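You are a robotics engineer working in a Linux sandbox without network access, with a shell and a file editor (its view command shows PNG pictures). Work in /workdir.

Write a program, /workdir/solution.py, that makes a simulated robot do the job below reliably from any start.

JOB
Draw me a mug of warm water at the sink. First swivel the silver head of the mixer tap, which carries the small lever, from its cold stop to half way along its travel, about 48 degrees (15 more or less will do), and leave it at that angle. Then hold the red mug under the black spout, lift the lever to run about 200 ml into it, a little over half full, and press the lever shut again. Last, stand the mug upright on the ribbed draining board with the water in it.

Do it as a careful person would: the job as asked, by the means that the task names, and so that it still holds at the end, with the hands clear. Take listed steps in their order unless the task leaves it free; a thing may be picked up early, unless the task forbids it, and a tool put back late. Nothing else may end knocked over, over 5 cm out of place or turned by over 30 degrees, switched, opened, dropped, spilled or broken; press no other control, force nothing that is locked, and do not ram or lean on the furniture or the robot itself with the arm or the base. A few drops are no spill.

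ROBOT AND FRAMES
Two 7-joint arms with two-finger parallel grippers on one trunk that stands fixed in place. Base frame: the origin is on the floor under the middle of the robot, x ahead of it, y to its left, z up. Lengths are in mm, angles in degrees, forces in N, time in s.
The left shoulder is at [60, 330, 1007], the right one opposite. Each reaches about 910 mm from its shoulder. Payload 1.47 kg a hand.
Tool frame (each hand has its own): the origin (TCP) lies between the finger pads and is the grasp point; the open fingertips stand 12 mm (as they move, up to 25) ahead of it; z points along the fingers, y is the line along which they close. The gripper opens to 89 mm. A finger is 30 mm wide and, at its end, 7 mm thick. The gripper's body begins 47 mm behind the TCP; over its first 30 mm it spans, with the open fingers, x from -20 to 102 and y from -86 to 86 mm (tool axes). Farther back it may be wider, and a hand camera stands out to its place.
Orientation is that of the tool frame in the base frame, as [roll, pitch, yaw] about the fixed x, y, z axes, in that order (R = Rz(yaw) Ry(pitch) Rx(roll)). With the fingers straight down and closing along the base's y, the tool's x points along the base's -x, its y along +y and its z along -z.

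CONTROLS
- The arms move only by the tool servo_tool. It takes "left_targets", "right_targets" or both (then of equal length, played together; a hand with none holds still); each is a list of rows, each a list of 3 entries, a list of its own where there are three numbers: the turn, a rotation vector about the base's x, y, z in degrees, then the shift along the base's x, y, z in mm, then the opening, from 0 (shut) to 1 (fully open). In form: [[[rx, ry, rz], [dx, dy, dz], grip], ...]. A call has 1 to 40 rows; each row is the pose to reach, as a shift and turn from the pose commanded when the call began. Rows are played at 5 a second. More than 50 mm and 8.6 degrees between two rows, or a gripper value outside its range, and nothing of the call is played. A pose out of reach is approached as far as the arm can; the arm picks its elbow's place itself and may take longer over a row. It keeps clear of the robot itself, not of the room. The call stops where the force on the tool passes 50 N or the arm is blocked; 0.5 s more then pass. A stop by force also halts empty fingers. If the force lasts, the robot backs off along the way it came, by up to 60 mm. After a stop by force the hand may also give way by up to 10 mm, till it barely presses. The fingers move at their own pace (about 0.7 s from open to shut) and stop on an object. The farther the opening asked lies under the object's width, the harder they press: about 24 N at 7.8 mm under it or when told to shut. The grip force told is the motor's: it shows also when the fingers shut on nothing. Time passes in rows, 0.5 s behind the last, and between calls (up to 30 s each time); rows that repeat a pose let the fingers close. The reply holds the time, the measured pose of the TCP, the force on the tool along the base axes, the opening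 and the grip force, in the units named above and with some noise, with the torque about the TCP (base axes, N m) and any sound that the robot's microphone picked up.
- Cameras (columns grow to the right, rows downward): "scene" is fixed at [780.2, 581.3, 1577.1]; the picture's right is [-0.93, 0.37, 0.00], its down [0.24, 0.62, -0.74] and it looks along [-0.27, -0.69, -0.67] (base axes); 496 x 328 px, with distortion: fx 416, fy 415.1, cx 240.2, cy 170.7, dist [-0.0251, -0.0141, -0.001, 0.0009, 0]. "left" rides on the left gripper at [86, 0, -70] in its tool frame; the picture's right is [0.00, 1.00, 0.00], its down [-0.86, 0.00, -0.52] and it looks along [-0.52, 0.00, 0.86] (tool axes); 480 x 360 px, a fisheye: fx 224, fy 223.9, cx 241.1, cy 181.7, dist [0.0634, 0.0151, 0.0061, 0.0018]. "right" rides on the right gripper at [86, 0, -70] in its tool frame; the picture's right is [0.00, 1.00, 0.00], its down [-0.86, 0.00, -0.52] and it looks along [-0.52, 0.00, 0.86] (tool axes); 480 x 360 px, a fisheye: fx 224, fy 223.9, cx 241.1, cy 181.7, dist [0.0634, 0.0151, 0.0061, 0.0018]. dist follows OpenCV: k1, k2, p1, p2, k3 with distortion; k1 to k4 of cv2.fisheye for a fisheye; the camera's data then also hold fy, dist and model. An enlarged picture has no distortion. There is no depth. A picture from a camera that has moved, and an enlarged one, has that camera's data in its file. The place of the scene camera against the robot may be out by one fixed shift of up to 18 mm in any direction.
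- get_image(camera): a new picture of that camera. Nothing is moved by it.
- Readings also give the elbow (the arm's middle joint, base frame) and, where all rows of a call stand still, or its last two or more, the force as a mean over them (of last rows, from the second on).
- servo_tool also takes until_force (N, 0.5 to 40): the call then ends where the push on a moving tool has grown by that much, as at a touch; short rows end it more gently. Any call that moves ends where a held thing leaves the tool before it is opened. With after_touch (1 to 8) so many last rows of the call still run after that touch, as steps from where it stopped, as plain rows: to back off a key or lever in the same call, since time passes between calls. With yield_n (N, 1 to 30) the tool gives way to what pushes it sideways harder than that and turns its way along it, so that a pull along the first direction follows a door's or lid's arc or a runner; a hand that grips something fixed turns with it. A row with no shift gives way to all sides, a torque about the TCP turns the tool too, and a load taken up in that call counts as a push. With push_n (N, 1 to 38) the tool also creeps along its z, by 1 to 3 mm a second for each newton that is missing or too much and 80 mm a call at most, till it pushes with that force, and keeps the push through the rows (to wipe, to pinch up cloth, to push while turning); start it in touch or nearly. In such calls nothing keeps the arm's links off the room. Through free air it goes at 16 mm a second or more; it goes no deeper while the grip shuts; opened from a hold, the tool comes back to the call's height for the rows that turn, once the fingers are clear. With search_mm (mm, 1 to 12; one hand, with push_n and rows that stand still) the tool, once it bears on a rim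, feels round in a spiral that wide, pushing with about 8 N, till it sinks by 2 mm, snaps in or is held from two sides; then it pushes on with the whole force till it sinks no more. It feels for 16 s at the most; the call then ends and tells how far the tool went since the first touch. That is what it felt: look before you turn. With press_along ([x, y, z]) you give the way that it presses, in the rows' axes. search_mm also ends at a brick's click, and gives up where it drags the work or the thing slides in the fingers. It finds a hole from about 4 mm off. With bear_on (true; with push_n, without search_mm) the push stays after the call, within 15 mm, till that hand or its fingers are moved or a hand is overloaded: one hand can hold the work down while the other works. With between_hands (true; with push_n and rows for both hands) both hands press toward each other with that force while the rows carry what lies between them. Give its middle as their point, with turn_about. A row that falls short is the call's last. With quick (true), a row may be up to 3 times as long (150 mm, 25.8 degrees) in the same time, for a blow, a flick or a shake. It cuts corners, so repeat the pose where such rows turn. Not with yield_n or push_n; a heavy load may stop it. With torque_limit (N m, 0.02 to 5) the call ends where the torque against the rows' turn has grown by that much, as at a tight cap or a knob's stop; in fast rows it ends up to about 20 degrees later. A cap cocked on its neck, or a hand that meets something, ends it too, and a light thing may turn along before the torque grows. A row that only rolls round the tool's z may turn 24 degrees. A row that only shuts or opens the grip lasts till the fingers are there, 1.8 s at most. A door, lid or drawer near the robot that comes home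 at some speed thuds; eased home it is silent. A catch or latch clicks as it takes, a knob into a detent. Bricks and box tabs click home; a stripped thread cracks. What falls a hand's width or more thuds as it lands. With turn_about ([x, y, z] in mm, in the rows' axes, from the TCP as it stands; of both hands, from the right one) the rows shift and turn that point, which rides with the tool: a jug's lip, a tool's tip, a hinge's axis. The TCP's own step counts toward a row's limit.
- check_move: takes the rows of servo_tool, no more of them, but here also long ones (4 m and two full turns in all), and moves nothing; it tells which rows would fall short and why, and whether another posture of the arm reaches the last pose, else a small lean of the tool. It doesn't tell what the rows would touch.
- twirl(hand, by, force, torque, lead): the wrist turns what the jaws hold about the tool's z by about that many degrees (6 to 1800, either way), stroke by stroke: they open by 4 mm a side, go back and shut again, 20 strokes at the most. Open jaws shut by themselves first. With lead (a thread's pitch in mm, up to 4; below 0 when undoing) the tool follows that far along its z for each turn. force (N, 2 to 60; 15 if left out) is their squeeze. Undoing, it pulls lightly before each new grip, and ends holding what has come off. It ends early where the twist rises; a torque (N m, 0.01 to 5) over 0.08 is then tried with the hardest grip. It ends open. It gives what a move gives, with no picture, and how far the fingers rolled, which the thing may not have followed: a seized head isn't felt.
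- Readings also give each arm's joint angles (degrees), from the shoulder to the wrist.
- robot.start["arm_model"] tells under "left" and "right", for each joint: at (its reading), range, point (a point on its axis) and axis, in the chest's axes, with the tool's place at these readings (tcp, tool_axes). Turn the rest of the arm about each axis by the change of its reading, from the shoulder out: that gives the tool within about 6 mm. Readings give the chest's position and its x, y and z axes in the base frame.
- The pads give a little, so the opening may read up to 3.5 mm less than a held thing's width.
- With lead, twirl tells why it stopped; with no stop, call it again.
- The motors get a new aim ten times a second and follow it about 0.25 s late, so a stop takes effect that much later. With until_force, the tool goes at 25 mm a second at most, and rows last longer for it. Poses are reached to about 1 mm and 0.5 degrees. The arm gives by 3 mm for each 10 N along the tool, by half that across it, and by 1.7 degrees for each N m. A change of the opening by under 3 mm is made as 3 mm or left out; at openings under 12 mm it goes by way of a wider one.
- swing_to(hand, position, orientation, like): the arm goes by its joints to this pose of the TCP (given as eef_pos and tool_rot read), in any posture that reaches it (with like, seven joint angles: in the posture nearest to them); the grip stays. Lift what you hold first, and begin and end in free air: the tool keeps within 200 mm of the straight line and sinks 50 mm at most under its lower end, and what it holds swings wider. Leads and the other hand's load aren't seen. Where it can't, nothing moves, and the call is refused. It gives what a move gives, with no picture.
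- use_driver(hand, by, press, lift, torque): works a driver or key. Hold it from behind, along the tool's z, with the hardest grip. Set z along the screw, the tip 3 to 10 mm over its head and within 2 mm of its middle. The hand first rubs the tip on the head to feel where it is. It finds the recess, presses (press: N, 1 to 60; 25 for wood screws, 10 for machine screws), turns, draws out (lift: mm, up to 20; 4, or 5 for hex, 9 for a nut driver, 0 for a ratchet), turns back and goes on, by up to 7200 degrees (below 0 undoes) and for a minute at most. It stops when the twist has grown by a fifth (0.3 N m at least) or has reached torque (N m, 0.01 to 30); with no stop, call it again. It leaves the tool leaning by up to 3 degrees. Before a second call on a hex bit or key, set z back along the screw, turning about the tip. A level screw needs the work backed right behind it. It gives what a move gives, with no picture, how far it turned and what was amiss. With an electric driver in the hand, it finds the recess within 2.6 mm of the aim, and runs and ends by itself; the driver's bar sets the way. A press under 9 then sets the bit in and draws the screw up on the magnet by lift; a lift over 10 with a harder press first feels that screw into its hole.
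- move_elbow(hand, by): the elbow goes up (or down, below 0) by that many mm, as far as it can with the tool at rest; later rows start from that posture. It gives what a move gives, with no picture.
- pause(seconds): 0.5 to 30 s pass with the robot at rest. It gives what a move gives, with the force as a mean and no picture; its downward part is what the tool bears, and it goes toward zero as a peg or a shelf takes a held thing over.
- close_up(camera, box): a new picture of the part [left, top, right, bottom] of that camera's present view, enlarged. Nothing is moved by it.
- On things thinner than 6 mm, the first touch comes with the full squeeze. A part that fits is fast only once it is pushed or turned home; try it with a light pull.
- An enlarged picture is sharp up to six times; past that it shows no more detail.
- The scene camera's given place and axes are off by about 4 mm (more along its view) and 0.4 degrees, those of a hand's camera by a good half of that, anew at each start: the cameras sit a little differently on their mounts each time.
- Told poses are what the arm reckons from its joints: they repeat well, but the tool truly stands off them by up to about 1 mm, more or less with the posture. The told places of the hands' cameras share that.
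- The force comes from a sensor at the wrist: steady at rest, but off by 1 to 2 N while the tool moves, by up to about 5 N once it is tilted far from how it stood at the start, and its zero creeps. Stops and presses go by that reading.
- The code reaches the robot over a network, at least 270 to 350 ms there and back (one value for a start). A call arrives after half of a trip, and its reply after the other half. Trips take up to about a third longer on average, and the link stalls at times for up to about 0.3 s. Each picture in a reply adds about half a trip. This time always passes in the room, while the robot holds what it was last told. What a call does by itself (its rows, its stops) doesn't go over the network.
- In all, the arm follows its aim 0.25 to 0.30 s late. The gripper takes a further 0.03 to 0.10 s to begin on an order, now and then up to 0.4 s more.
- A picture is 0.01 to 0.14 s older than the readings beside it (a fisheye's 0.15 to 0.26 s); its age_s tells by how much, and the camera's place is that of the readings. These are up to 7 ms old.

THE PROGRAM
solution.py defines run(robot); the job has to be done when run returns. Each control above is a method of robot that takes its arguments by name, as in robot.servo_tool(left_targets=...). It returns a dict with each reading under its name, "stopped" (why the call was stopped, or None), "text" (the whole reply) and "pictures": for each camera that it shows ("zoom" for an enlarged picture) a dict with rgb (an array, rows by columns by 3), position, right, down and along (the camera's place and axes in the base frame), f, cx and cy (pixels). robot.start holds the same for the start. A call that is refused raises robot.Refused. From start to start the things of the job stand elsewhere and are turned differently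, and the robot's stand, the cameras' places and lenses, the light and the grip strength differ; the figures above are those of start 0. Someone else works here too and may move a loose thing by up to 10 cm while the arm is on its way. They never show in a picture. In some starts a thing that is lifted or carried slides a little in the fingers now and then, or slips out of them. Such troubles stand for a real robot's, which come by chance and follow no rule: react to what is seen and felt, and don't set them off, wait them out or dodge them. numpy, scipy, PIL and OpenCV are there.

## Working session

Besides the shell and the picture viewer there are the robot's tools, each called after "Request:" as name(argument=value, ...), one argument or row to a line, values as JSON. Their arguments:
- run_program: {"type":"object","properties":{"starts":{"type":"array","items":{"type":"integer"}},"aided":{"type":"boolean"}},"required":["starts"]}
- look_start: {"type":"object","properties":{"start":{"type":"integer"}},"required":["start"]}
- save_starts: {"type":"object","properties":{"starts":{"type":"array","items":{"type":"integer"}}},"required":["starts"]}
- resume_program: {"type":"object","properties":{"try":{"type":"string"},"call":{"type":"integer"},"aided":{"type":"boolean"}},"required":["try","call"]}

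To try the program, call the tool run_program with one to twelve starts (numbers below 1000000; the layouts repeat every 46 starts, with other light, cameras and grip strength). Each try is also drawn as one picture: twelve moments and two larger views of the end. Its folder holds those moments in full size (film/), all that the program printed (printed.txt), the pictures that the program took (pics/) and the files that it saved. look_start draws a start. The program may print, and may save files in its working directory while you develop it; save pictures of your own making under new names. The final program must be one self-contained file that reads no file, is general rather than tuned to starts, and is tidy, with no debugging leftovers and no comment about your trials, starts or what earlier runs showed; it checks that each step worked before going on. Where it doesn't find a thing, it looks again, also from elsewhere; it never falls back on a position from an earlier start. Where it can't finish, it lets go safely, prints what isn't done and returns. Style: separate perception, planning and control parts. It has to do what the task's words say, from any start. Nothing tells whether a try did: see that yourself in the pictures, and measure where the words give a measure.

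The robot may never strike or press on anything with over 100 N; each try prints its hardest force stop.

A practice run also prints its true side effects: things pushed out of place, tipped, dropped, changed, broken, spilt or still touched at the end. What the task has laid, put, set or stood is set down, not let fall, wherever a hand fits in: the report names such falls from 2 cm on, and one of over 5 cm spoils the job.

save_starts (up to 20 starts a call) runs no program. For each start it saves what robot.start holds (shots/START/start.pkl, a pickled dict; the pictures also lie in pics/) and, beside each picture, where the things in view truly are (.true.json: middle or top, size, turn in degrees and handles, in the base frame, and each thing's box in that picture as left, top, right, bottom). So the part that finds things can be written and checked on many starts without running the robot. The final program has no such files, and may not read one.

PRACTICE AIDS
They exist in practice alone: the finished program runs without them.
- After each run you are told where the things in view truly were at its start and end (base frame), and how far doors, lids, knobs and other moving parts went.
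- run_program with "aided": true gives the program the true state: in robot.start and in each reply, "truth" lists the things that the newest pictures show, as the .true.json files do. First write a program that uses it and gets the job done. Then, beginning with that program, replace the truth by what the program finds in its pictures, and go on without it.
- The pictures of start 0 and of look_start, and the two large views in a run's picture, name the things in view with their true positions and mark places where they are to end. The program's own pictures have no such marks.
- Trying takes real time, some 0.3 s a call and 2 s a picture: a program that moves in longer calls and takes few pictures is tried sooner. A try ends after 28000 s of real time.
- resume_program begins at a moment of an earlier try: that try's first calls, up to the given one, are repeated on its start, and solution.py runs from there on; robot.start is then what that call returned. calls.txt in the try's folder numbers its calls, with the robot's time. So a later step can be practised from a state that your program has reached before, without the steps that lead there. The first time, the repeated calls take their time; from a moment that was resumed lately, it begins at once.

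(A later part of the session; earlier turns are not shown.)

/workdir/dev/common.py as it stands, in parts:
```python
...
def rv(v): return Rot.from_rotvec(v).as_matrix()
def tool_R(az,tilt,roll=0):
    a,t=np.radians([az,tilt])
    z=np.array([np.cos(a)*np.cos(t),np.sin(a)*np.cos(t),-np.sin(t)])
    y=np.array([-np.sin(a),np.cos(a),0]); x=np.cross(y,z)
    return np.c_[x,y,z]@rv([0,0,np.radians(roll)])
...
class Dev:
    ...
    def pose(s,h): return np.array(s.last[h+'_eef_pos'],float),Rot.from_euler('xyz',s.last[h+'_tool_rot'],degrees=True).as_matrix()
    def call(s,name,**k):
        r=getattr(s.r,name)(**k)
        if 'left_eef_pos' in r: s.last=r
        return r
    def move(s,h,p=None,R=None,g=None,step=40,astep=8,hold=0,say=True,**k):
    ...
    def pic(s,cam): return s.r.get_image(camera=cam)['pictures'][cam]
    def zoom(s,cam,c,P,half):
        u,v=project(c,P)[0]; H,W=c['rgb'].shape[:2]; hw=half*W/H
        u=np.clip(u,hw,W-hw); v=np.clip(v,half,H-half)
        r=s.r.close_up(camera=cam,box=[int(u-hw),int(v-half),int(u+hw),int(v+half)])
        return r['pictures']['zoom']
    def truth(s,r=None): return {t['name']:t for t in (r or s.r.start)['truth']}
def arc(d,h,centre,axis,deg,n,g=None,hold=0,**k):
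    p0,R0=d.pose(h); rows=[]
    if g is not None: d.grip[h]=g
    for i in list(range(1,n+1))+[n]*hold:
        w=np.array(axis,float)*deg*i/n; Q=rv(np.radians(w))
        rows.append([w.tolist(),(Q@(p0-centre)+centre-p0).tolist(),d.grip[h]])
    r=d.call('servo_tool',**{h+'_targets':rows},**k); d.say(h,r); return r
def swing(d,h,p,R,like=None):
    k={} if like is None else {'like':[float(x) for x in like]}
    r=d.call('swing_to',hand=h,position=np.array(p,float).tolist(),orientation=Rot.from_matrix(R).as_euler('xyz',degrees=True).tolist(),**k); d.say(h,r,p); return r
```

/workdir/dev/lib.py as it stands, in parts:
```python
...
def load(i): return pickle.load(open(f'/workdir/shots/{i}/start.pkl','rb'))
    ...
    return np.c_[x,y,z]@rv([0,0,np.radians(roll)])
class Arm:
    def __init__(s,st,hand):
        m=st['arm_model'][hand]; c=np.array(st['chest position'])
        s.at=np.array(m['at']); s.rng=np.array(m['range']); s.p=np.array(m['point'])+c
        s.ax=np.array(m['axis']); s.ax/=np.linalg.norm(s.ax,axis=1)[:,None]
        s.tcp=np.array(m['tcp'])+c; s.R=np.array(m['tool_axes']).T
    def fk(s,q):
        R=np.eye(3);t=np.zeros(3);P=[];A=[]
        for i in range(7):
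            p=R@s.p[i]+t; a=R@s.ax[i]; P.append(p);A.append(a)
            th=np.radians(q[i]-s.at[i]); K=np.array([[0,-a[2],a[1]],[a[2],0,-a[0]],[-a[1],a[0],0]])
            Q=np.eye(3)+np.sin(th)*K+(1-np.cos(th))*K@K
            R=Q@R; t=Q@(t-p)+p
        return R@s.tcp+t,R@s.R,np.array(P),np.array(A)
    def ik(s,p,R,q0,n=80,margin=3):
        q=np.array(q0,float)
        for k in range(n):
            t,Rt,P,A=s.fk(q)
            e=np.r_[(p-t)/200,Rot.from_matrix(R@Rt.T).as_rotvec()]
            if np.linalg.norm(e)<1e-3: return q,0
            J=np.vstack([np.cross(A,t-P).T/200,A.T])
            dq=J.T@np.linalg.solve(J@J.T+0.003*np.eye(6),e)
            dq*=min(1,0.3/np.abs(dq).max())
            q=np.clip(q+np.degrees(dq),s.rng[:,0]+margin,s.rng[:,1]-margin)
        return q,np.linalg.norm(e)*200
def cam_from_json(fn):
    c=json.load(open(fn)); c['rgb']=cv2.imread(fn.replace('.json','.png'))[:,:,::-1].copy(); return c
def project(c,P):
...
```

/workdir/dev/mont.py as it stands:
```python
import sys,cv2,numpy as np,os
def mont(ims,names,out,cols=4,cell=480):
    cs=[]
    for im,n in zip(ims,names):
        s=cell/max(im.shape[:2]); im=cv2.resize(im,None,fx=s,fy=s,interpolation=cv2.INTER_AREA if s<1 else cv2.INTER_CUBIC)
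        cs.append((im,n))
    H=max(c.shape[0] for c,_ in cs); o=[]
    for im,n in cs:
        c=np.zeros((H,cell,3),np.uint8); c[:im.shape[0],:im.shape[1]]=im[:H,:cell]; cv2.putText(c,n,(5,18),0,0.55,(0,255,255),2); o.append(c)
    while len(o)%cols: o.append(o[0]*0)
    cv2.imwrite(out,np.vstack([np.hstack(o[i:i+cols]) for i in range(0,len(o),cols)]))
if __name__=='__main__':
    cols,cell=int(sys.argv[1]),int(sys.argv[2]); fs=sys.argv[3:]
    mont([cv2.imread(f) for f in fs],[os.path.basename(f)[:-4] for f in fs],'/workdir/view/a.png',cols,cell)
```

View /workdir/view/a.png

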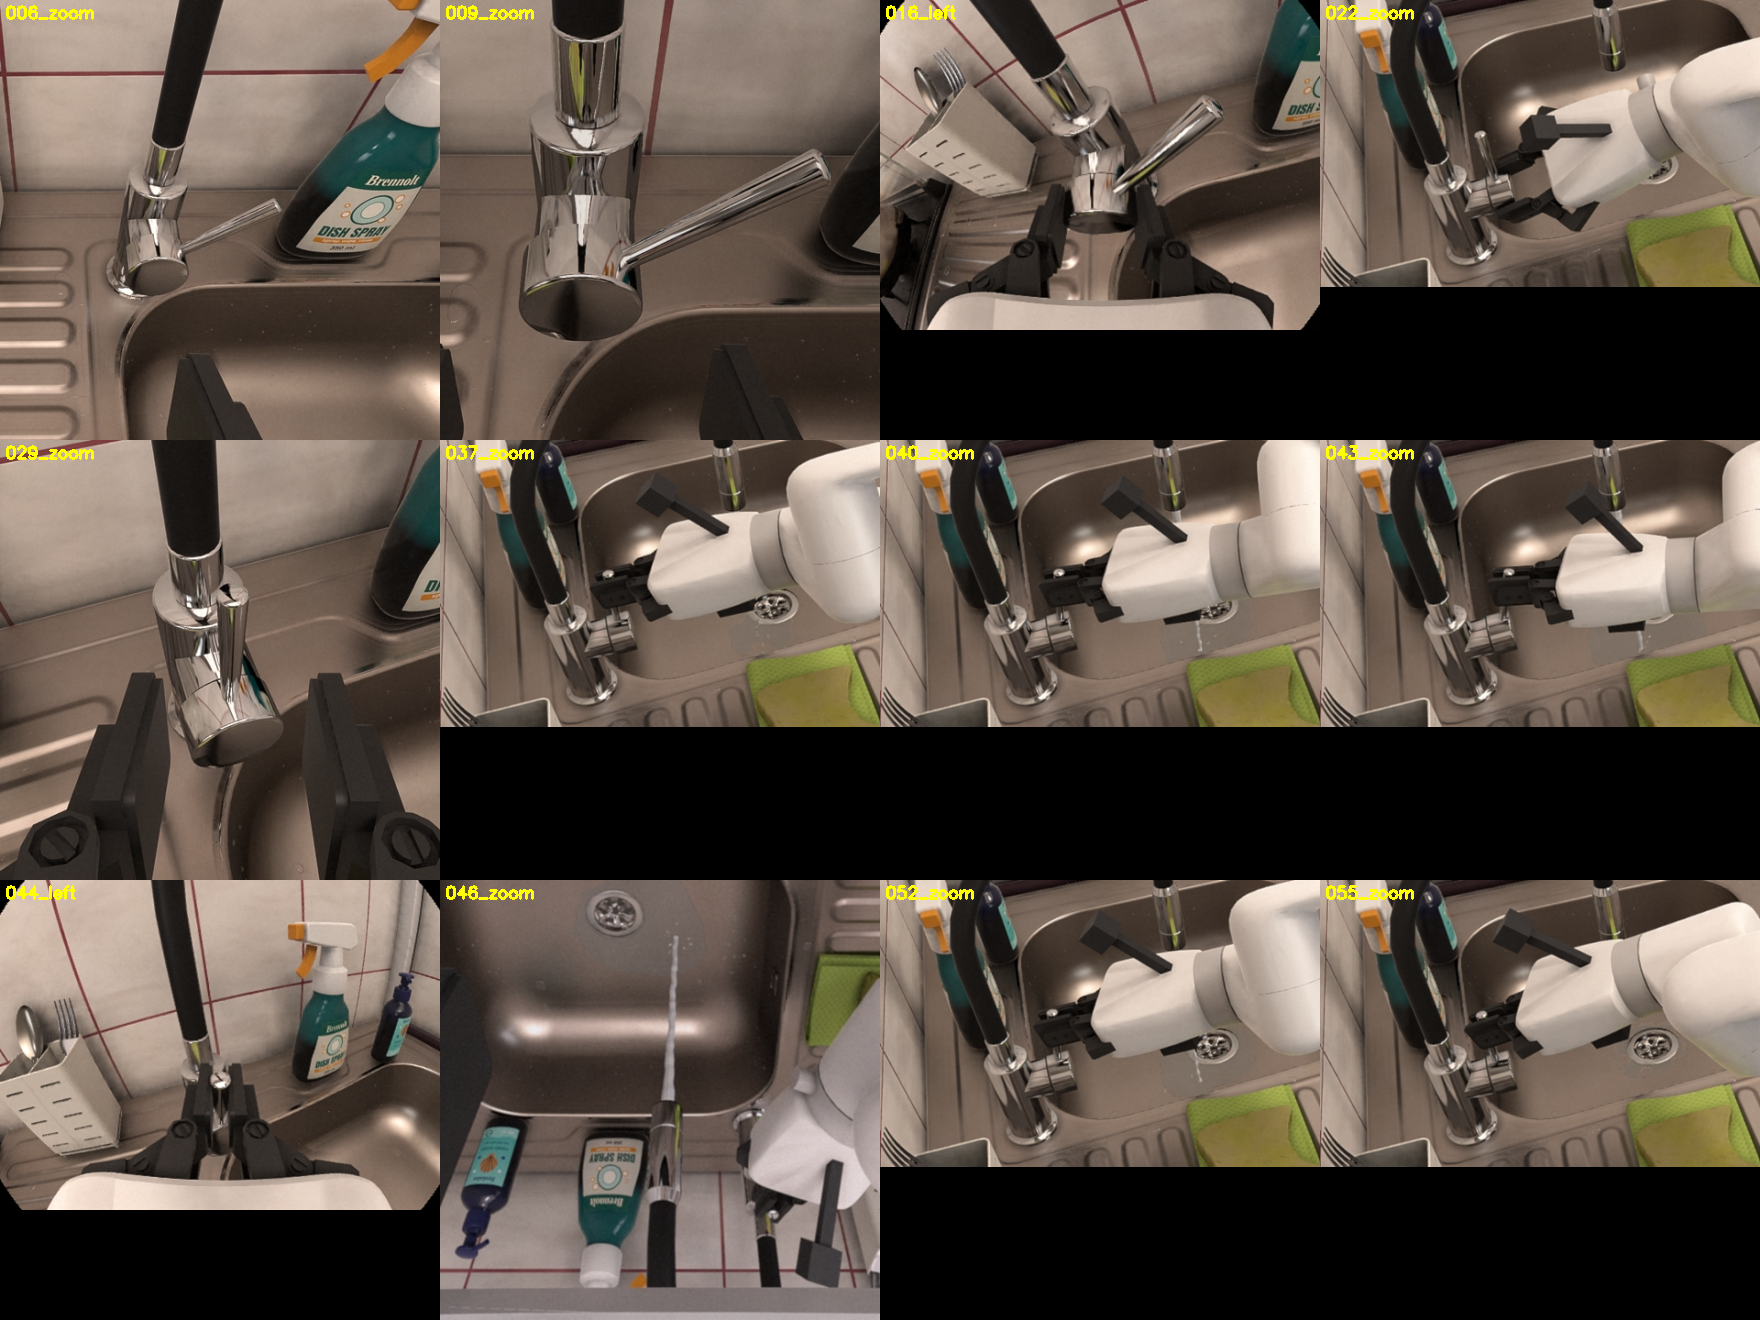

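```bash
cd /workdir && python3 - <<'E'
s=open('dev/lib.py').read()
a=s.index('class Arm'); b=s.index('def cam_from_json')
open('dev/common.py','a').write(s[a:b])
E
cat dev/common.py > solution.py; cat >> solution.py <<'E'
def run(robot):
    d=Dev(robot); T=d.truth(); K=np.array(T['tap heat knob']['pivot']); X=np.array([1.,0,0]); Z=np.array([0,0,1.]); Y=np.array([0,1.,0])
    def state(P=None):
        r=robot.get_image(camera='scene'); T=d.truth(r)
        print({n:T[n].get('now') for n in T if 'now' in T[n] and 'tap' in n},T.get('mug'))
        if P is not None: d.zoom('scene',r['pictures']['scene'],P,70)
    def weigh(t=1):
        r=d.call('pause',seconds=t); print('  t',r['time'],'mean',r['right_mean force'],r['right_moment'],r['right_finger_gap'],r['text'].split('chest axes')[1][60:]); return r['right_mean force'][2]
    p,R=d.pose('left')
    d.move('left',None,R@rv([0,0,np.radians(-90)]),astep=20)
    d.move('left',None,R@rv([0,0,np.radians(-180)]),astep=20)
    C=K+[-13,0,0]
    Rm=tool_R(0,25,180); R0=rv(X*np.radians(24))@Rm
    d.move('left',C+[-160,70,130],Rm,g=0.72)
    d.move('left',C-Rm[:,2]*70,Rm)
    d.move('left',C-R0[:,2]*55,R0)
    d.move('left',C-R0[:,2]*17,R0,until_force=8,step=10)
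    d.move('left',g=0.35,hold=2)
    arc(d,'left',C,-X,48,12,hold=2)
    d.move('left',g=0.7,hold=1)
    p,R=d.pose('left'); d.move('left',p-R[:,2]*50)
    d.move('left',C+[-160,70,130],Rm)
    d.move('left',[520,380,1200],tool_R(-10,35,180))
    M=np.array(T['mug']['centre']); M[2]=935
    az=35; Rg=tool_R(az,45); G=M-Rg[:,2]*5
    A=Arm(robot.start,'right'); q,e=A.ik(G-Rg[:,2]*150,Rg,[60,0,0,120,-100,0,-80]); print(q,e)
    swing(d,'right',G-Rg[:,2]*150,Rg,q)
    c=d.pic('right'); d.zoom('right',c,M-[0,0,25],60)
    d.move('right',G-Rg[:,2]*70,Rg)
    c=d.pic('right'); d.zoom('right',c,M-[0,0,25],90)
    weigh()
    d.move('right',G,Rg,until_force=6,step=10)
    weigh(); d.pic('right'); state(M)
    d.move('right',g=0.6,hold=2); weigh(); d.pic('right')
    d.move('right',G+Z*18,Rg,step=6); weigh(); d.pic('right'); state(M)
    c=d.pic('left'); d.zoom('left',c,M,50)
    S=K+[-158,-101,0]; Rs=tool_R(30,45); u=np.array([np.cos(np.radians(30)),np.sin(np.radians(30)),0])
    Gs=S-u*10; Gs[2]=935; Gs=Gs-Rs[:,2]*5
    d.move('right',Gs-u*130+Z*18,Rs,step=20); weigh()
    d.move('right',Gs-u*60,Rs,step=15)
    d.move('right',Gs,Rs,step=15); weigh(); d.pic('right'); state(Gs)
    Rl=tool_R(-20,25,180); Lp=K+[-9,0,0]; Gl=Lp+64*Z
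    d.move('left',C+[-200,120,180],Rl,g=0.4)
    c=d.pic('left'); d.zoom('left',c,Gs,60)
    d.move('left',Gl-Rl[:,2]*70,Rl,g=0.4)
    d.move('left',Gl-Rl[:,2]*12,Rl,until_force=8,step=10)
    d.move('left',g=0,hold=2)
    p0,_=d.pose('left')
    def lever(deg,**k):
        rod=rv(-Y*np.radians(deg))@Z; z=Rl[:,2]; y=np.cross(z,rod); y/=np.linalg.norm(y)
        d.move('left',p0+64*(rod-Z),np.c_[np.cross(y,z),y,z],step=5,**k)
    for i in range(3): w0=weigh()
    lever(8); state(Gs)
    for i in range(4): w=weigh()
    lever(11); state()
    for i in range(30):
        w=weigh(0.5)
        if w0-w>1.6: break
    lever(-3); state(Gs)
    for i in range(3): w=weigh()
    d.move('left',g=0.4,hold=1)
    p,R=d.pose('left'); d.move('left',p-R[:,2]*80)
    d.move('left',C+[-200,120,180],Rl); weigh()
    d.move('right',Gs-u*60,Rs,step=15)
    d.move('right',Gs-u*130+Z*18,Rs,step=15); weigh()
    d.move('left',[520,380,1200],tool_R(-10,35,180))
    B=K+[-343,180,0]; B[2]=935; B=B-Rs[:,2]*5
    d.move('right',B+Z*18,Rs,step=15); weigh(); d.pic('right')
    d.move('right',B-Z*6,Rs,step=3,until_force=5); weigh()
    d.move('right',g=1,hold=2); weigh()
    d.move('right',B-Rs[:,2]*100,step=15); state(B)
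    d.move('right',B+[-30,0,170],tool_R(20,80))
    c=d.pic('right'); d.zoom('right',c,B,50)
E
```

```text
(no output)
```

Request:
run_program(
  starts=[0],
  aided=true,
)

```text
start 0: the program ran to its end; ended at 191 s after 117 calls; force stops 0; side effects: tea towel is still touched; picture: runs/008_start0/film.png
truly, at the start (base frame, mm): tap heat knob middle [847.0, -61.0, 926.0], turned to -0.0 degrees (shut 0.0, open 95.0); mug middle [494.0, 131.0, 907.0], turned 57.0 degrees; draining board top [515.0, 135.0, 860.0], turned -90.0 degrees; tap spout middle [793.0, -114.0, 1106.0], turned to 0.0 degrees (shut -100.0, open 60.0)
truly, at the end (base frame, mm): tap heat knob middle [847.0, -61.0, 926.0], turned to 49.6 degrees (shut 0.0, open 95.0); mug middle [473.0, 98.0, 907.0], turned 52.0 degrees; draining board top [515.0, 135.0, 860.0], turned -90.0 degrees; sponge middle [683.0, 86.0, 880.0]; sponge cloth middle [681.0, 76.0, 865.0], its own corners [[625.0, 167.0, 862.0], [619.0, -12.0, 862.0], [627.0, -11.0, 866.0], [633.0, 168.0, 866.0]], 53% lying open; tap spout middle [793.0, -114.0, 1106.0], turned to 0.0 degrees (shut -100.0, open 60.0); tap lever middle [849.0, -62.0, 982.0], turned to 0.0 degrees (shut 0.0, open 30.0); fork middle [946.0, 78.0, 957.0], turned -22.0 degrees; tablespoon middle [950.0, 119.0, 961.0], turned 2.0 degrees; cutlery holder middle [941.0, 104.0, 927.0], turned -93.0 degrees; pot lid middle [810.0, 449.0, 995.0], turned -90.0 degrees; oven knob middle [387.0, 375.0, 790.0], turned to 0.0 degrees (shut 0.0, open 240.0); small burner cap middle [555.0, 449.0, 864.0], turned -90.0 degrees; pan support middle [555.0, 449.0, 862.0], turned -90.0 degrees; belly pot middle [810.0, 449.0, 927.0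], turned -138.0 degrees
truly, parts that move: tap heat knob turns from 0 (shut) to 95 (open) degrees: -0 at the start, -0 to 50 on the way, 49.6 at the end; tap spout turns from -100 (shut) to 60 (open) degrees: 0 at the start, 0 to 0 on the way, 0 at the end; tap lever turns from 0 (shut) to 30 (open) degrees: 0 at the start, 0 to 8.9 on the way, 0 at the end; dish spray trigger turns from 0 (shut) to 20 (open) degrees: -0 at the start, -0 to -0 on the way, -0 at the end; hand soap pump slides from 0 (shut) to 11 (open) mm: -0 at the start, -0 to -0 on the way, -0 at the end; oven knob turns from 0 (shut) to 240 (open) degrees: 0 at the start, 0 to 0 on the way, 0 at the end
pped in row 3 (right hand): the arm was blocked (forearm on something outside); the commanded pose is now the measured one
right t 166.3 pos [617.0, -160.5, 948.4] aim [ 575.7 -233.8  956.5] F [-0.1, -0.2, -2.7] M [0.0, -0.01, 0.01] gap 78.5 23.7 q [-57.2, 22.5, 66.9, 129.7, -56.8, 0.3, -155.9] stop stopped in row 2 (right hand): the arm was blocked (forearm on something outside); the commanded pose is now the measured one
  t 168.2 mean [-0.22, -0.11, -2.81] [0.02, -0.03, 0.0] 78.5 , 1.0]]
hardest press of base, trunk or arm so far: 69 N
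stops so far: 5
left t 169.9 pos [621.3, 134.1, 1133.1] aim [ 520.  380. 1200.] F [0.8, 4.6, 4.9] M [-0.08, 0.34, -0.33] gap 35.6 0.1 q [17.4, -6.3, -6.5, 124.7, -64.2, -5.1, 60.9] stop stopped in row 4 (right hand): the arm was blocked (forearm on something outside); the commanded pose is now the measured one
right t 174.9 pos [512.9, 115.8, 958.9] aim [511.9 117.2 956.5] F [0.4, -1.9, 2.7] M [-0.21, 0.01, 0.05] gap 78.5 23.6 q [2.3, 19.0, 44.3, 114.9, -77.0, 20.8, -102.8] stop None
  t 176.8 mean [0.47, -1.62, 3.02] [-0.16, 0.0, 0.04] 78.5 t press of base, trunk or arm so far: 69 N
stops so far: 6
right t 178.9 pos [512.4, 116.4, 958.5] aim [511.9 117.2 932.5] F [-0.6, -0.4, -1.1] M [0.02, 0.02, 0.0] gap 78.5 23.2 q [2.5, 19.0, 44.2, 114.9, -77.4, 20.8, -102.5] stop stopped in row 3 (right hand): the force on the tool changed by as much as was asked; the commanded pose now lies on the row's line, as far along as the tool got
  t 180.8 mean [-0.25, -0.09, -2.7] [0.05, -0.09, -0.01] 78.5 t press of base, trunk or arm so far: 69 N
stops so far: 6
right t 182.5 pos [512.7, 116.1, 959.8] aim [513.4 116.  959. ] F [-1.2, 0.3, 2.8] M [-0.03, 0.08, -0.04] gap 88.9 0.4 q [2.2, 18.9, 44.1, 115.0, -77.4, 20.0, -102.1] stop None
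  t 184.4 mean [-1.09, 0.27, 2.87] [-0.02, 0.09, -0.04] 88.9 
hardest press of base, trunk or arm so far: 69 N
stops so far: 6
right t 186.6 pos [451.4, 81.3, 1008.1] aim [ 450.7   81.9 1009.2] F [-0.2, 0.0, 0.1] M [0.0, 0.0, -0.02] gap 88.9 0.0 q [-3.8, -4.9, 48.3, 131.3, -44.0, 11.0, -123.4] stop None
{'tap heat knob': 49.6, 'tap spout': 0.0, 'tap lever': 0.0} {'name': 'mug', 'centre': [473.0, 98.0, 907.0], 'size': [116.0, 78.0, 95.0], 'yaw': 52.0, 'tilt': 0, 'foot_top_z': [860.0, 955.0], 'handles': [[506.0, 140.0, 915.0]]}
right t 189.6 pos [470.7, 105.0, 1072.7] aim [ 481.9  117.2 1108.5] F [-11.7, -11.6, -12.3] M [0.88, -0.88, 0.06] gap 88.9 0.0 q [7.4, 13.1, 47.3, 93.7, -21.0, 61.0, -142.6] stop None
```

```bash
cd /workdir/runs/008_start0 && grep -v "^stops so\|^hardest" printed.txt | sed -n '12,200p' | sed 's/ M \[[^]]*\]//; s/t press of base.*//; s/stop None//; s/, 1.0\]\]//' | cut -c1-260 | awk 'NR<45 || (NR%6==0 && NR<70) || NR>=70' | head -75
```

```text
left t 29.4 pos [520.4, 379.7, 1199.8] aim [ 520.  380. 1200.] F [-1.2, 0.4, -0.7] gap 62.3 0.0 q [41.2, -48.5, -39.4, 134.7, -35.1, 32.4, 8.4] 
[  61.27903947  -14.46192892  -11.97682436  136.59503371  -44.17938834
   17.97591135 -128.88209072] 0
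right t 32.4 pos [404.5, 68.2, 1044.2] aim [ 404.2   68.1 1044.6] F [-0.2, -0.1, -0.3] gap 88.9 0.1 q [61.1, -14.4, -11.8, 136.5, -45.0, 18.1, -128.2] 
right t 34.9 pos [451.0, 100.4, 988.6] aim [450.6 100.6 988. ] F [0.3, -0.3, 0.1] gap 88.9 0.0 q [57.4, 1.4, -12.7, 129.0, -51.8, 8.4, -121.1] 
  t 38.0 mean [-0.16, -0.02, 0.01] [0.02, -0.03, 0.0] 88.9 
right t 41.7 pos [490.8, 128.8, 940.1] aim [491.1 129.  938.5] F [-1.2, 0.4, 1.7] gap 88.9 0.1 q [56.9, 15.2, -15.4, 119.6, -58.9, 2.1, -113.4] 
  t 43.5 mean [-0.33, 0.75, 2.63] [-0.08, 0.08, -0.03] 88.9 
{'tap heat knob': 48.7, 'tap lever': 0.0, 'tap spout': 0.0} {'name': 'mug', 'centre': [494.0, 133.0, 907.0], 'size': [116.0, 78.0, 95.0], 'yaw': 59.0, 'tilt': 0, 'foot_top_z': [860.0, 955.0], 'handles': [[522.0, 179.0, 915.0]]}
right t 46.9 pos [490.9, 128.5, 939.2] aim [490.7 128.5 939.7] F [0.8, -1.2, 1.4] gap 77.0 23.9 q [56.4, 15.3, -14.8, 119.6, -58.1, 2.5, -114.4] 
  t 48.8 mean [0.71, -0.99, 1.27] [-0.16, 0.01, 0.01] 77.0 
right t 51.0 pos [491.1, 129.8, 956.4] aim [491.1 129.  956.5] F [-0.1, 0.1, -3.2] gap 77.0 24.0 q [54.9, 13.3, -12.3, 119.7, -54.9, 4.6, -117.6] 
  t 52.9 mean [0.13, -0.01, -2.89] [0.0, -0.01, 0.0] 77.0 
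{'tap heat knob': 48.7, 'tap lever': 0.0, 'tap spout': 0.0} {'name': 'mug', 'centre': [492.0, 140.0, 925.0], 'size': [116.0, 78.0, 95.0], 'yaw': 61.0, 'tilt': 1, 'foot_top_z': [877.0, 973.0], 'handles': [[517.0, 187.0, 933.0]]}
right t 62.0 pos [553.4, -141.0, 956.7] aim [ 575.7 -233.8  956.5] F [0.0, 0.2, -2.8] gap 78.5 24.0 q [-81.8, 16.7, 92.6, 140.1, -61.1, -1.9, -145.9] stop stopped in row 16 (right hand): the arm was blocked (forearm on something outside); the commanded pose is
  t 63.9 mean [-0.11, 0.12, -2.76] [-0.01, 0.0, -0.01] 78.5 
right t 66.4 pos [585.6, -153.6, 948.5] aim [ 636.3 -198.8  938.5] F [-0.2, -0.1, -2.6] gap 78.5 24.0 q [-65.1, 18.0, 74.5, 134.9, -61.1, -2.1, -148.4] stop stopped in row 5 (right hand): the arm was blocked (forearm on something outside); the commanded pose i
right t 68.9 pos [616.9, -157.0, 946.8] aim [ 688.3 -168.8  938.5] F [-0.1, 0.0, -2.9] gap 78.5 24.0 q [-54.4, 21.1, 64.4, 129.7, -56.7, -0.6, -154.0] stop stopped in row 4 (right hand): the arm was blocked (forearm on something outside); the commanded pose is
  t 70.8 mean [-0.08, 0.06, -2.86] [0.01, 0.0, 0.01] 78.5 
{'tap heat knob': 48.7, 'tap spout': 0.0, 'tap lever': 0.0} {'name': 'mug', 'centre': [622.0, -146.0, 896.0], 'size': [116.0, 78.0, 95.0], 'yaw': 60.0, 'tilt': 2, 'foot_top_z': [846.0, 946.0], 'handles': [[649.0, -99.0, 903.0]]}
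left t 76.1 pos [644.1, 59.4, 1107.0] aim [ 645.   59. 1106.] F [-1.0, 0.2, -0.2] gap 35.6 0.1 q [14.1, 5.3, 3.2, 109.5, -99.0, -2.4, 97.7] 
left t 80.2 pos [790.3, -39.9, 1019.6] aim [ 789.4  -39.3 1019.6] F [-1.1, 0.4, -0.4] gap 35.6 0.2 q [15.5, 44.1, 11.3, 70.5, -87.4, 6.6, 81.9] 
left t 83.5 pos [838.1, -57.3, 994.7] aim [838.8 -57.3 995.1] F [-1.1, 0.4, -0.4] gap 35.6 0.0 q [14.9, 59.8, 18.5, 51.9, -75.1, 11.0, 61.8] 
left t 85.5 pos [838.1, -57.2, 995.0] aim [838.1 -57.3 994.7] F [-1.2, 0.5, -0.1] gap 10.1 23.8 q [14.9, 59.7, 18.4, 51.9, -75.2, 11.0, 61.9] 
  t 87.4 mean [-0.12, 0.1, -2.72] [0.0, 0.01, 0.0] 78.5 
  t 89.4 mean [-0.14, 0.1, -2.68] [0.0, 0.02, 0.0] 78.5 
  t 91.3 mean [-0.17, 0.13, -2.67] [-0.02, 0.01, -0.02] 78.5 
left t 92.6 pos [831.6, -56.3, 994.3] aim [829.2 -57.2 994.4] F [5.2, -1.9, 0.5] gap 10.1 24.2 q [15.1, 57.7, 16.7, 54.7, -77.4, 9.7, 63.1] 
{'tap heat knob': 50.0, 'tap lever': 4.9, 'tap spout': 0.0} {'name': 'mug', 'centre': [622.0, -146.0, 896.0], 'size': [116.0, 78.0, 95.0], 'yaw': 60.0, 'tilt': 2, 'foot_top_z': [846.0, 946.0], 'handles': [[649.0, -99.0, 903.0]]}
  t 95.6 mean [-0.2, 0.12, -2.65] [-0.01, 0.01, -0.01] 78.5 
  t 97.5 mean [-0.18, 0.13, -2.66] [0.0, 0.0, -0.02] 78.5 
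  t 99.5 mean [-0.19, 0.1, -2.66] [-0.02, 0.01, -0.02] 78.5 
  t 101.4 mean [-0.18, 0.11, -2.68] [-0.02, 0.0, -0.03] 78.5 
left t 102.9 pos [827.7, -56.3, 994.1] aim [825.9 -57.2 993.8] F [5.4, -0.4, 0.0] gap 9.7 24.0 q [15.4, 56.5, 15.9, 56.2, -78.4, 9.9, 63.6] 
{'tap heat knob': 49.5, 'tap lever': 7.7, 'tap spout': 0.0} {'name': 'mug', 'centre': [622.0, -146.0, 896.0], 'size': [116.0, 78.0, 95.0], 'yaw': 60.0, 'tilt': 2, 'foot_top_z': [846.0, 946.0], 'handles': [[649.0, -99.0, 903.0]]}
  t 104.9 mean [-0.2, 0.1, -2.63] [-0.01, 0.02, -0.01] 78.5 
  t 106.3 mean [-0.2, 0.08, -2.63] [-0.01, 0.01, -0.02] 78.5 
  t 107.8 mean [-0.18, 0.1, -2.66] [-0.01, 0.02, -0.01] 78.5 
  t 109.2 mean [-0.17, 0.09, -2.66] [-0.01, 0.02, -0.02] 78.5 
  t 110.5 mean [-0.18, 0.09, -2.65] [0.0, 0.02, 0.0] 78.5 
  t 111.9 mean [-0.19, 0.1, -2.66] [-0.01, 0.0, -0.01] 78.5 
  t 113.3 mean [-0.17, 0.12, -2.66] [-0.01, -0.01, -0.01] 78.5 
  t 114.7 mean [-0.17, 0.11, -2.65] [0.0, 0.0, -0.01] 78.5 
  t 116.1 mean [-0.18, 0.11, -2.66] [-0.01, 0.0, -0.02] 78.5 
  t 121.7 mean [-0.13, 0.08, -2.69] [-0.02, 0.02, -0.02] 78.5 
  t 130.1 mean [-0.15, 0.06, -2.67] [-0.02, 0.01, -0.02] 78.5 
  t 138.9 mean [-0.19, 0.0, -2.72] [-0.01, -0.02, -0.01] 78.5 
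left t 147.6 pos [837.6, -57.1, 994.6] aim [841.4 -57.2 994.9] F [-9.5, 6.6, 0.6] gap 10.1 23.9 q [14.9, 59.8, 18.3, 52.0, -74.4, 10.7, 61.9] 
  t 154.6 mean [-0.2, 0.02, -2.78] [0.0, -0.01, -0.01] 78.5 
left t 156.8 pos [837.7, -57.4, 994.5] aim [837.7 -57.5 994.6] F [-1.1, 0.6, -0.5] gap 35.6 0.0 q [15.1, 59.7, 17.8, 51.9, -74.9, 10.5, 62.4] 
left t 159.0 pos [771.4, -34.3, 1026.9] aim [ 769.5  -32.6 1028.2] F [-1.1, 0.4, -0.2] gap 35.6 0.1 q [17.7, 39.3, 7.0, 75.6, -90.7, 4.2, 89.0] 
left t 161.8 pos [645.5, 58.8, 1105.7] aim [ 645.   59. 1106.] F [-1.0, 0.4, -0.6] gap 35.6 0.1 q [14.3, 5.6, 3.2, 108.9, -101.2, -2.0, 100.2] 
  t 163.7 mean [-0.23, -0.07, -2.82] [0.01, 0.0, 0.0] 78.5 
right t 165.1 pos [620.6, -165.0, 945.7] aim [ 636.3 -198.8  938.5] F [-0.1, -0.2, -3.0] gap 78.5 23.9 q [-55.8, 22.5, 64.9, 129.3, -57.0, -0.2, -155.2] stop stopped in row 3 (right hand): the arm was blocked (forearm on something outside); the commanded pose 
right t 166.3 pos [617.0, -160.5, 948.4] aim [ 575.7 -233.8  956.5] F [-0.1, -0.2, -2.7] gap 78.5 23.7 q [-57.2, 22.5, 66.9, 129.7, -56.8, 0.3, -155.9] stop stopped in row 2 (right hand): the arm was blocked (forearm on something outside); the commanded pose i
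  t 168.2 mean [-0.22, -0.11, -2.81] [0.02, -0.03, 0.0] 78.5 
left t 169.9 pos [621.3, 134.1, 1133.1] aim [ 520.  380. 1200.] F [0.8, 4.6, 4.9] gap 35.6 0.1 q [17.4, -6.3, -6.5, 124.7, -64.2, -5.1, 60.9] stop stopped in row 4 (right hand): the arm was blocked (forearm on something outside); the commanded pose is now the 
right t 174.9 pos [512.9, 115.8, 958.9] aim [511.9 117.2 956.5] F [0.4, -1.9, 2.7] gap 78.5 23.6 q [2.3, 19.0, 44.3, 114.9, -77.0, 20.8, -102.8] 
  t 176.8 mean [0.47, -1.62, 3.02] [-0.16, 0.0, 0.04] 78.5 
right t 178.9 pos [512.4, 116.4, 958.5] aim [511.9 117.2 932.5] F [-0.6, -0.4, -1.1] gap 78.5 23.2 q [2.5, 19.0, 44.2, 114.9, -77.4, 20.8, -102.5] stop stopped in row 3 (right hand): the force on the tool changed by as much as was asked; the commanded pose now
  t 180.8 mean [-0.25, -0.09, -2.7] [0.05, -0.09, -0.01] 78.5 
right t 182.5 pos [512.7, 116.1, 959.8] aim [513.4 116.  959. ] F [-1.2, 0.3, 2.8] gap 88.9 0.4 q [2.2, 18.9, 44.1, 115.0, -77.4, 20.0, -102.1] 
  t 184.4 mean [-1.09, 0.27, 2.87] [-0.02, 0.09, -0.04] 88.9 
right t 186.6 pos [451.4, 81.3, 1008.1] aim [ 450.7   81.9 1009.2] F [-0.2, 0.0, 0.1] gap 88.9 0.0 q [-3.8, -4.9, 48.3, 131.3, -44.0, 11.0, -123.4] 
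{'tap heat knob': 49.6, 'tap spout': 0.0, 'tap lever': 0.0} {'name': 'mug', 'centre': [473.0, 98.0, 907.0], 'size': [116.0, 78.0, 95.0], 'yaw': 52.0, 'tilt': 0, 'foot_top_z': [860.0, 955.0], 'handles': [[506.0, 140.0, 915.0]]}
right t 189.6 pos [470.7, 105.0, 1072.7] aim [ 481.9  117.2 1108.5] F [-11.7, -11.6, -12.3] gap 88.9 0.0 q [7.4, 13.1, 47.3, 93.7, -21.0, 61.0, -142.6] 
```

View /workdir/runs/008_start0/film.png

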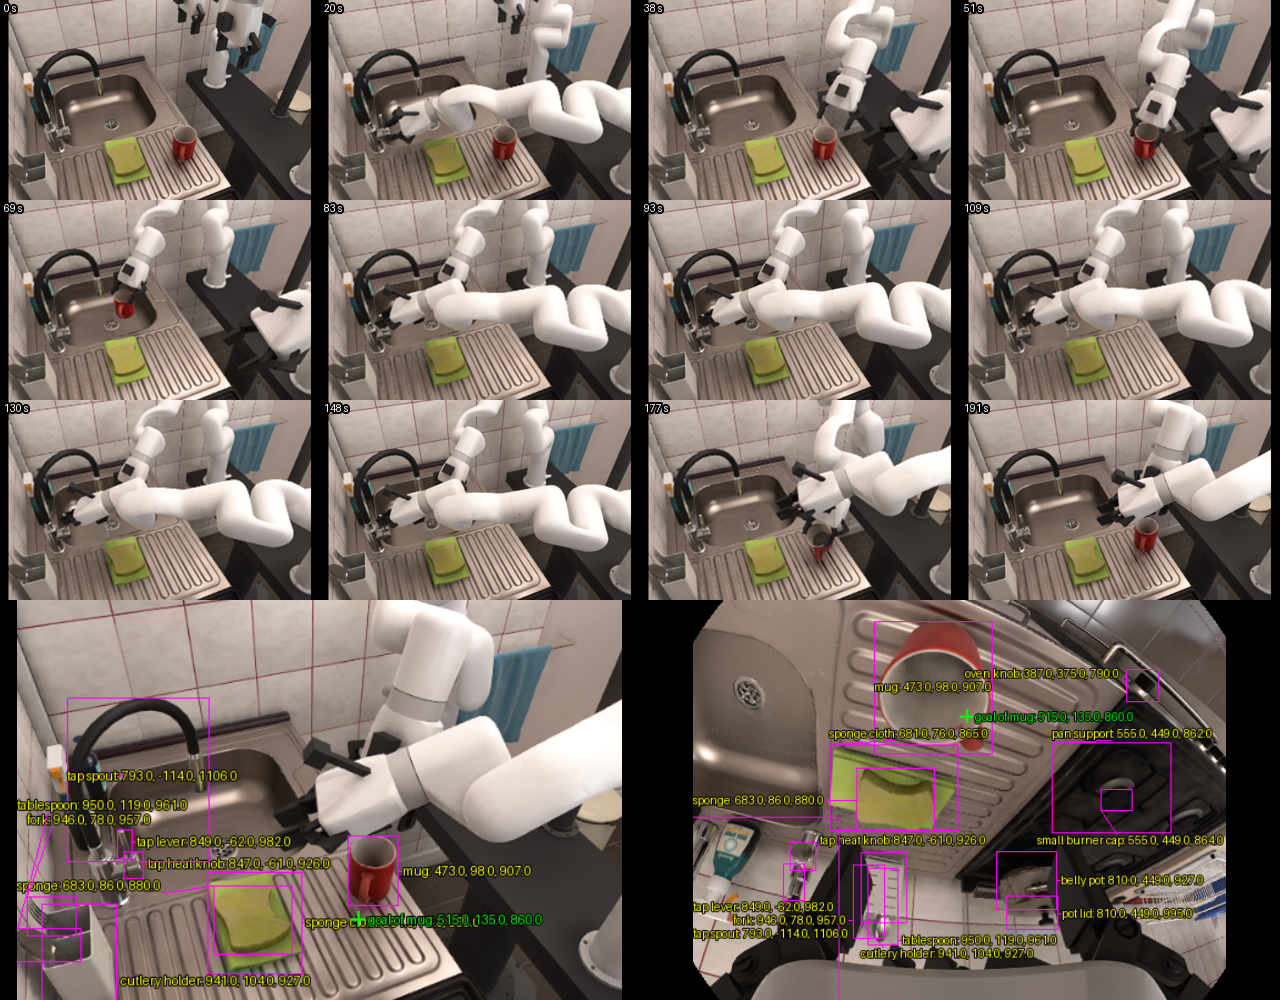

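```bash
cd /workdir/dev && cat > sim.py <<'E'
from lib import *
np.set_printoptions(suppress=True,linewidth=200,precision=1)
def follow(A,q,p1,R1,lam=0.003,L=200,n=None,W=None,null=None):
    q=np.array(q,float); p0,R0,_,_=A.fk(q); w=Rot.from_matrix(R1@R0.T).as_rotvec()
    n=n or int(max(np.linalg.norm(p1-p0)/8,np.degrees(np.linalg.norm(w))/2,2)); Q=[]
    for i in range(1,n+1):
        p=p0+(p1-p0)*i/n; R=rv(w*i/n)@R0
        q,e=A.ik(p,R,q,n=10,margin=0); Q.append(q)
    return np.array(Q),e
E
python3 - <<'E'
from sim import *
st=load(0); A=Arm(st,'right'); L=Arm(st,'left')
Q,e=follow(A,[54.9, 13.3, -12.3, 119.7, -54.9, 4.6, -117.6],np.array([553.4, -141.0, 956.7]),tool_R(31,45)); print(Q[::4],Q[-1],e)
print('true [-81.8, 16.7, 92.6, 140.1, -61.1, -1.9, -145.9]', A.fk([-81.8, 16.7, 92.6, 140.1, -61.1, -1.9, -145.9])[2][[3,5]])
Q,e=follow(A,[61.1, -14.4, -11.8, 136.5, -45.0, 18.1, -128.2],np.array([490.8, 128.8, 940.1]),tool_R(35,45)); print(Q[-1],'true [56.9, 15.2, -15.4, 119.6, -58.9, 2.1, -113.4]')
Q,e=follow(L,[21.4, -11.5, 10.2, 84.7, 1.8, 106.6, 31.6],np.array([685,9,1056]),tool_R(0,25,180)); print(Q[-1],'true [20.9, 17.9, 11.9, 100.6, -92.3, 30.2, 103.5]')
Q,e=follow(L,[41.2, -48.5, -39.4, 134.7, -35.1, 32.4, 8.4],np.array([645,59,1106]),tool_R(-20,25,180)); print(Q[-1],'true [14.1, 5.3, 3.2, 109.5, -99.0, -2.4, 97.7]')
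Q,e=follow(L,st['left_joint angles'],np.array([668,49,1056]),tool_R(-30,55)); print(Q[-1],'true [-14.7, 18.5, 43.6, 99.0, -16.2, 33.0, -175.6]')
# mug centre check
c=cam_from_json('/workdir/shots/0/pics/000_left.json'); im=c['rgb'][:,:,::-1].copy(); im=cv2.resize(im,None,fx=8,fy=8,interpolation=cv2.INTER_CUBIC)
t=np.linspace(0,6.283,60)
for off,col in((0,(255,0,0)),(19,(0,255,0))):
    m=np.array([494,131,955.])-off*np.array([np.cos(np.radians(57)),np.sin(np.radians(57)),0])
    for u,v in project(c,m+39*np.c_[np.cos(t),np.sin(t),0*t]): cv2.circle(im,(int((u+.5)*8),int((v+.5)*8)),3,col,-1)
cv2.imwrite('/workdir/view/b.png',im[1000:1650,1600:2300])
E
cd ../runs/008_start0/pics; ls *.png | tr '\n' ' '
```

```text
[[  54.4   12.6  -12.7  120.7  -55.2    4.  -117.8]
 [  52.3    9.9  -14.1  124.6  -56.2    1.6 -119.3]
 [  49.7    7.4  -15.1  128.2  -56.2   -0.8 -121.9]
 [  46.     5.1  -15.   131.8  -53.6   -3.2 -127.3]
 [  40.     2.8  -12.   136.1  -44.6   -5.4 -138.7]
 [  27.     0.3    2.6  141.8  -12.4   -7.4 -169.8]
 [  97.3   -4.1  -71.4  143.6  -11.7   -7.2 -175. ]
 [  93.3   -7.7  -72.3  144.7  -17.6   -6.8 -175. ]
 [  91.3  -11.5  -75.2  145.2  -23.3   -5.9 -175. ]] [  90.9  -12.4  -76.   145.2  -24.7   -5.6 -175. ] 0
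true [-81.8, 16.7, 92.6, 140.1, -61.1, -1.9, -145.9] [[ 123.5 -403.6 1288.3]
 [ 389.2 -291.2 1087.9]]
[  57.5   15.2  -15.9  119.5  -59.2    2.4 -112.9] true [56.9, 15.2, -15.4, 119.6, -58.9, 2.1, -113.4]
[ 21.9  18.   11.  100.5 -91.7  30.6 103.5] true [20.9, 17.9, 11.9, 100.6, -92.3, 30.2, 103.5]
[  18.2    5.6   -1.   109.  -100.2   -2.6   99.1] true [14.1, 5.3, 3.2, 109.5, -99.0, -2.4, 97.7]
[ -11.5   17.6   39.9   99.1  -13.9   32.8 -175. ] true [-14.7, 18.5, 43.6, 99.0, -16.2, 33.0, -175.6]
000_left.png 000_right.png 000_scene.png 019_right.png 020_zoom.png 022_right.png 023_zoom.png 029_right.png 030_scene.png 031_zoom.png 034_right.png 038_right.png 039_scene.png 040_zoom.png 041_left.png 042_zoom.png 050_right.png 051_scene.png 052_zoom.png 054_left.png 055_zoom.png 066_scene.png 067_zoom.png 074_scene.png 112_scene.png 113_zoom.png 130_right.png 137_scene.png 138_zoom.png 140_right.png 141_zoom.png 
```

```bash
cd /workdir/runs/008_start0/pics; python3 /workdir/dev/mont.py 4 440 /workdir/view/b.png 020_zoom.png 031_zoom.png 040_zoom.png 042_zoom.png 055_zoom.png 138_zoom.png 141_zoom.png
```

```text
(no output)
```

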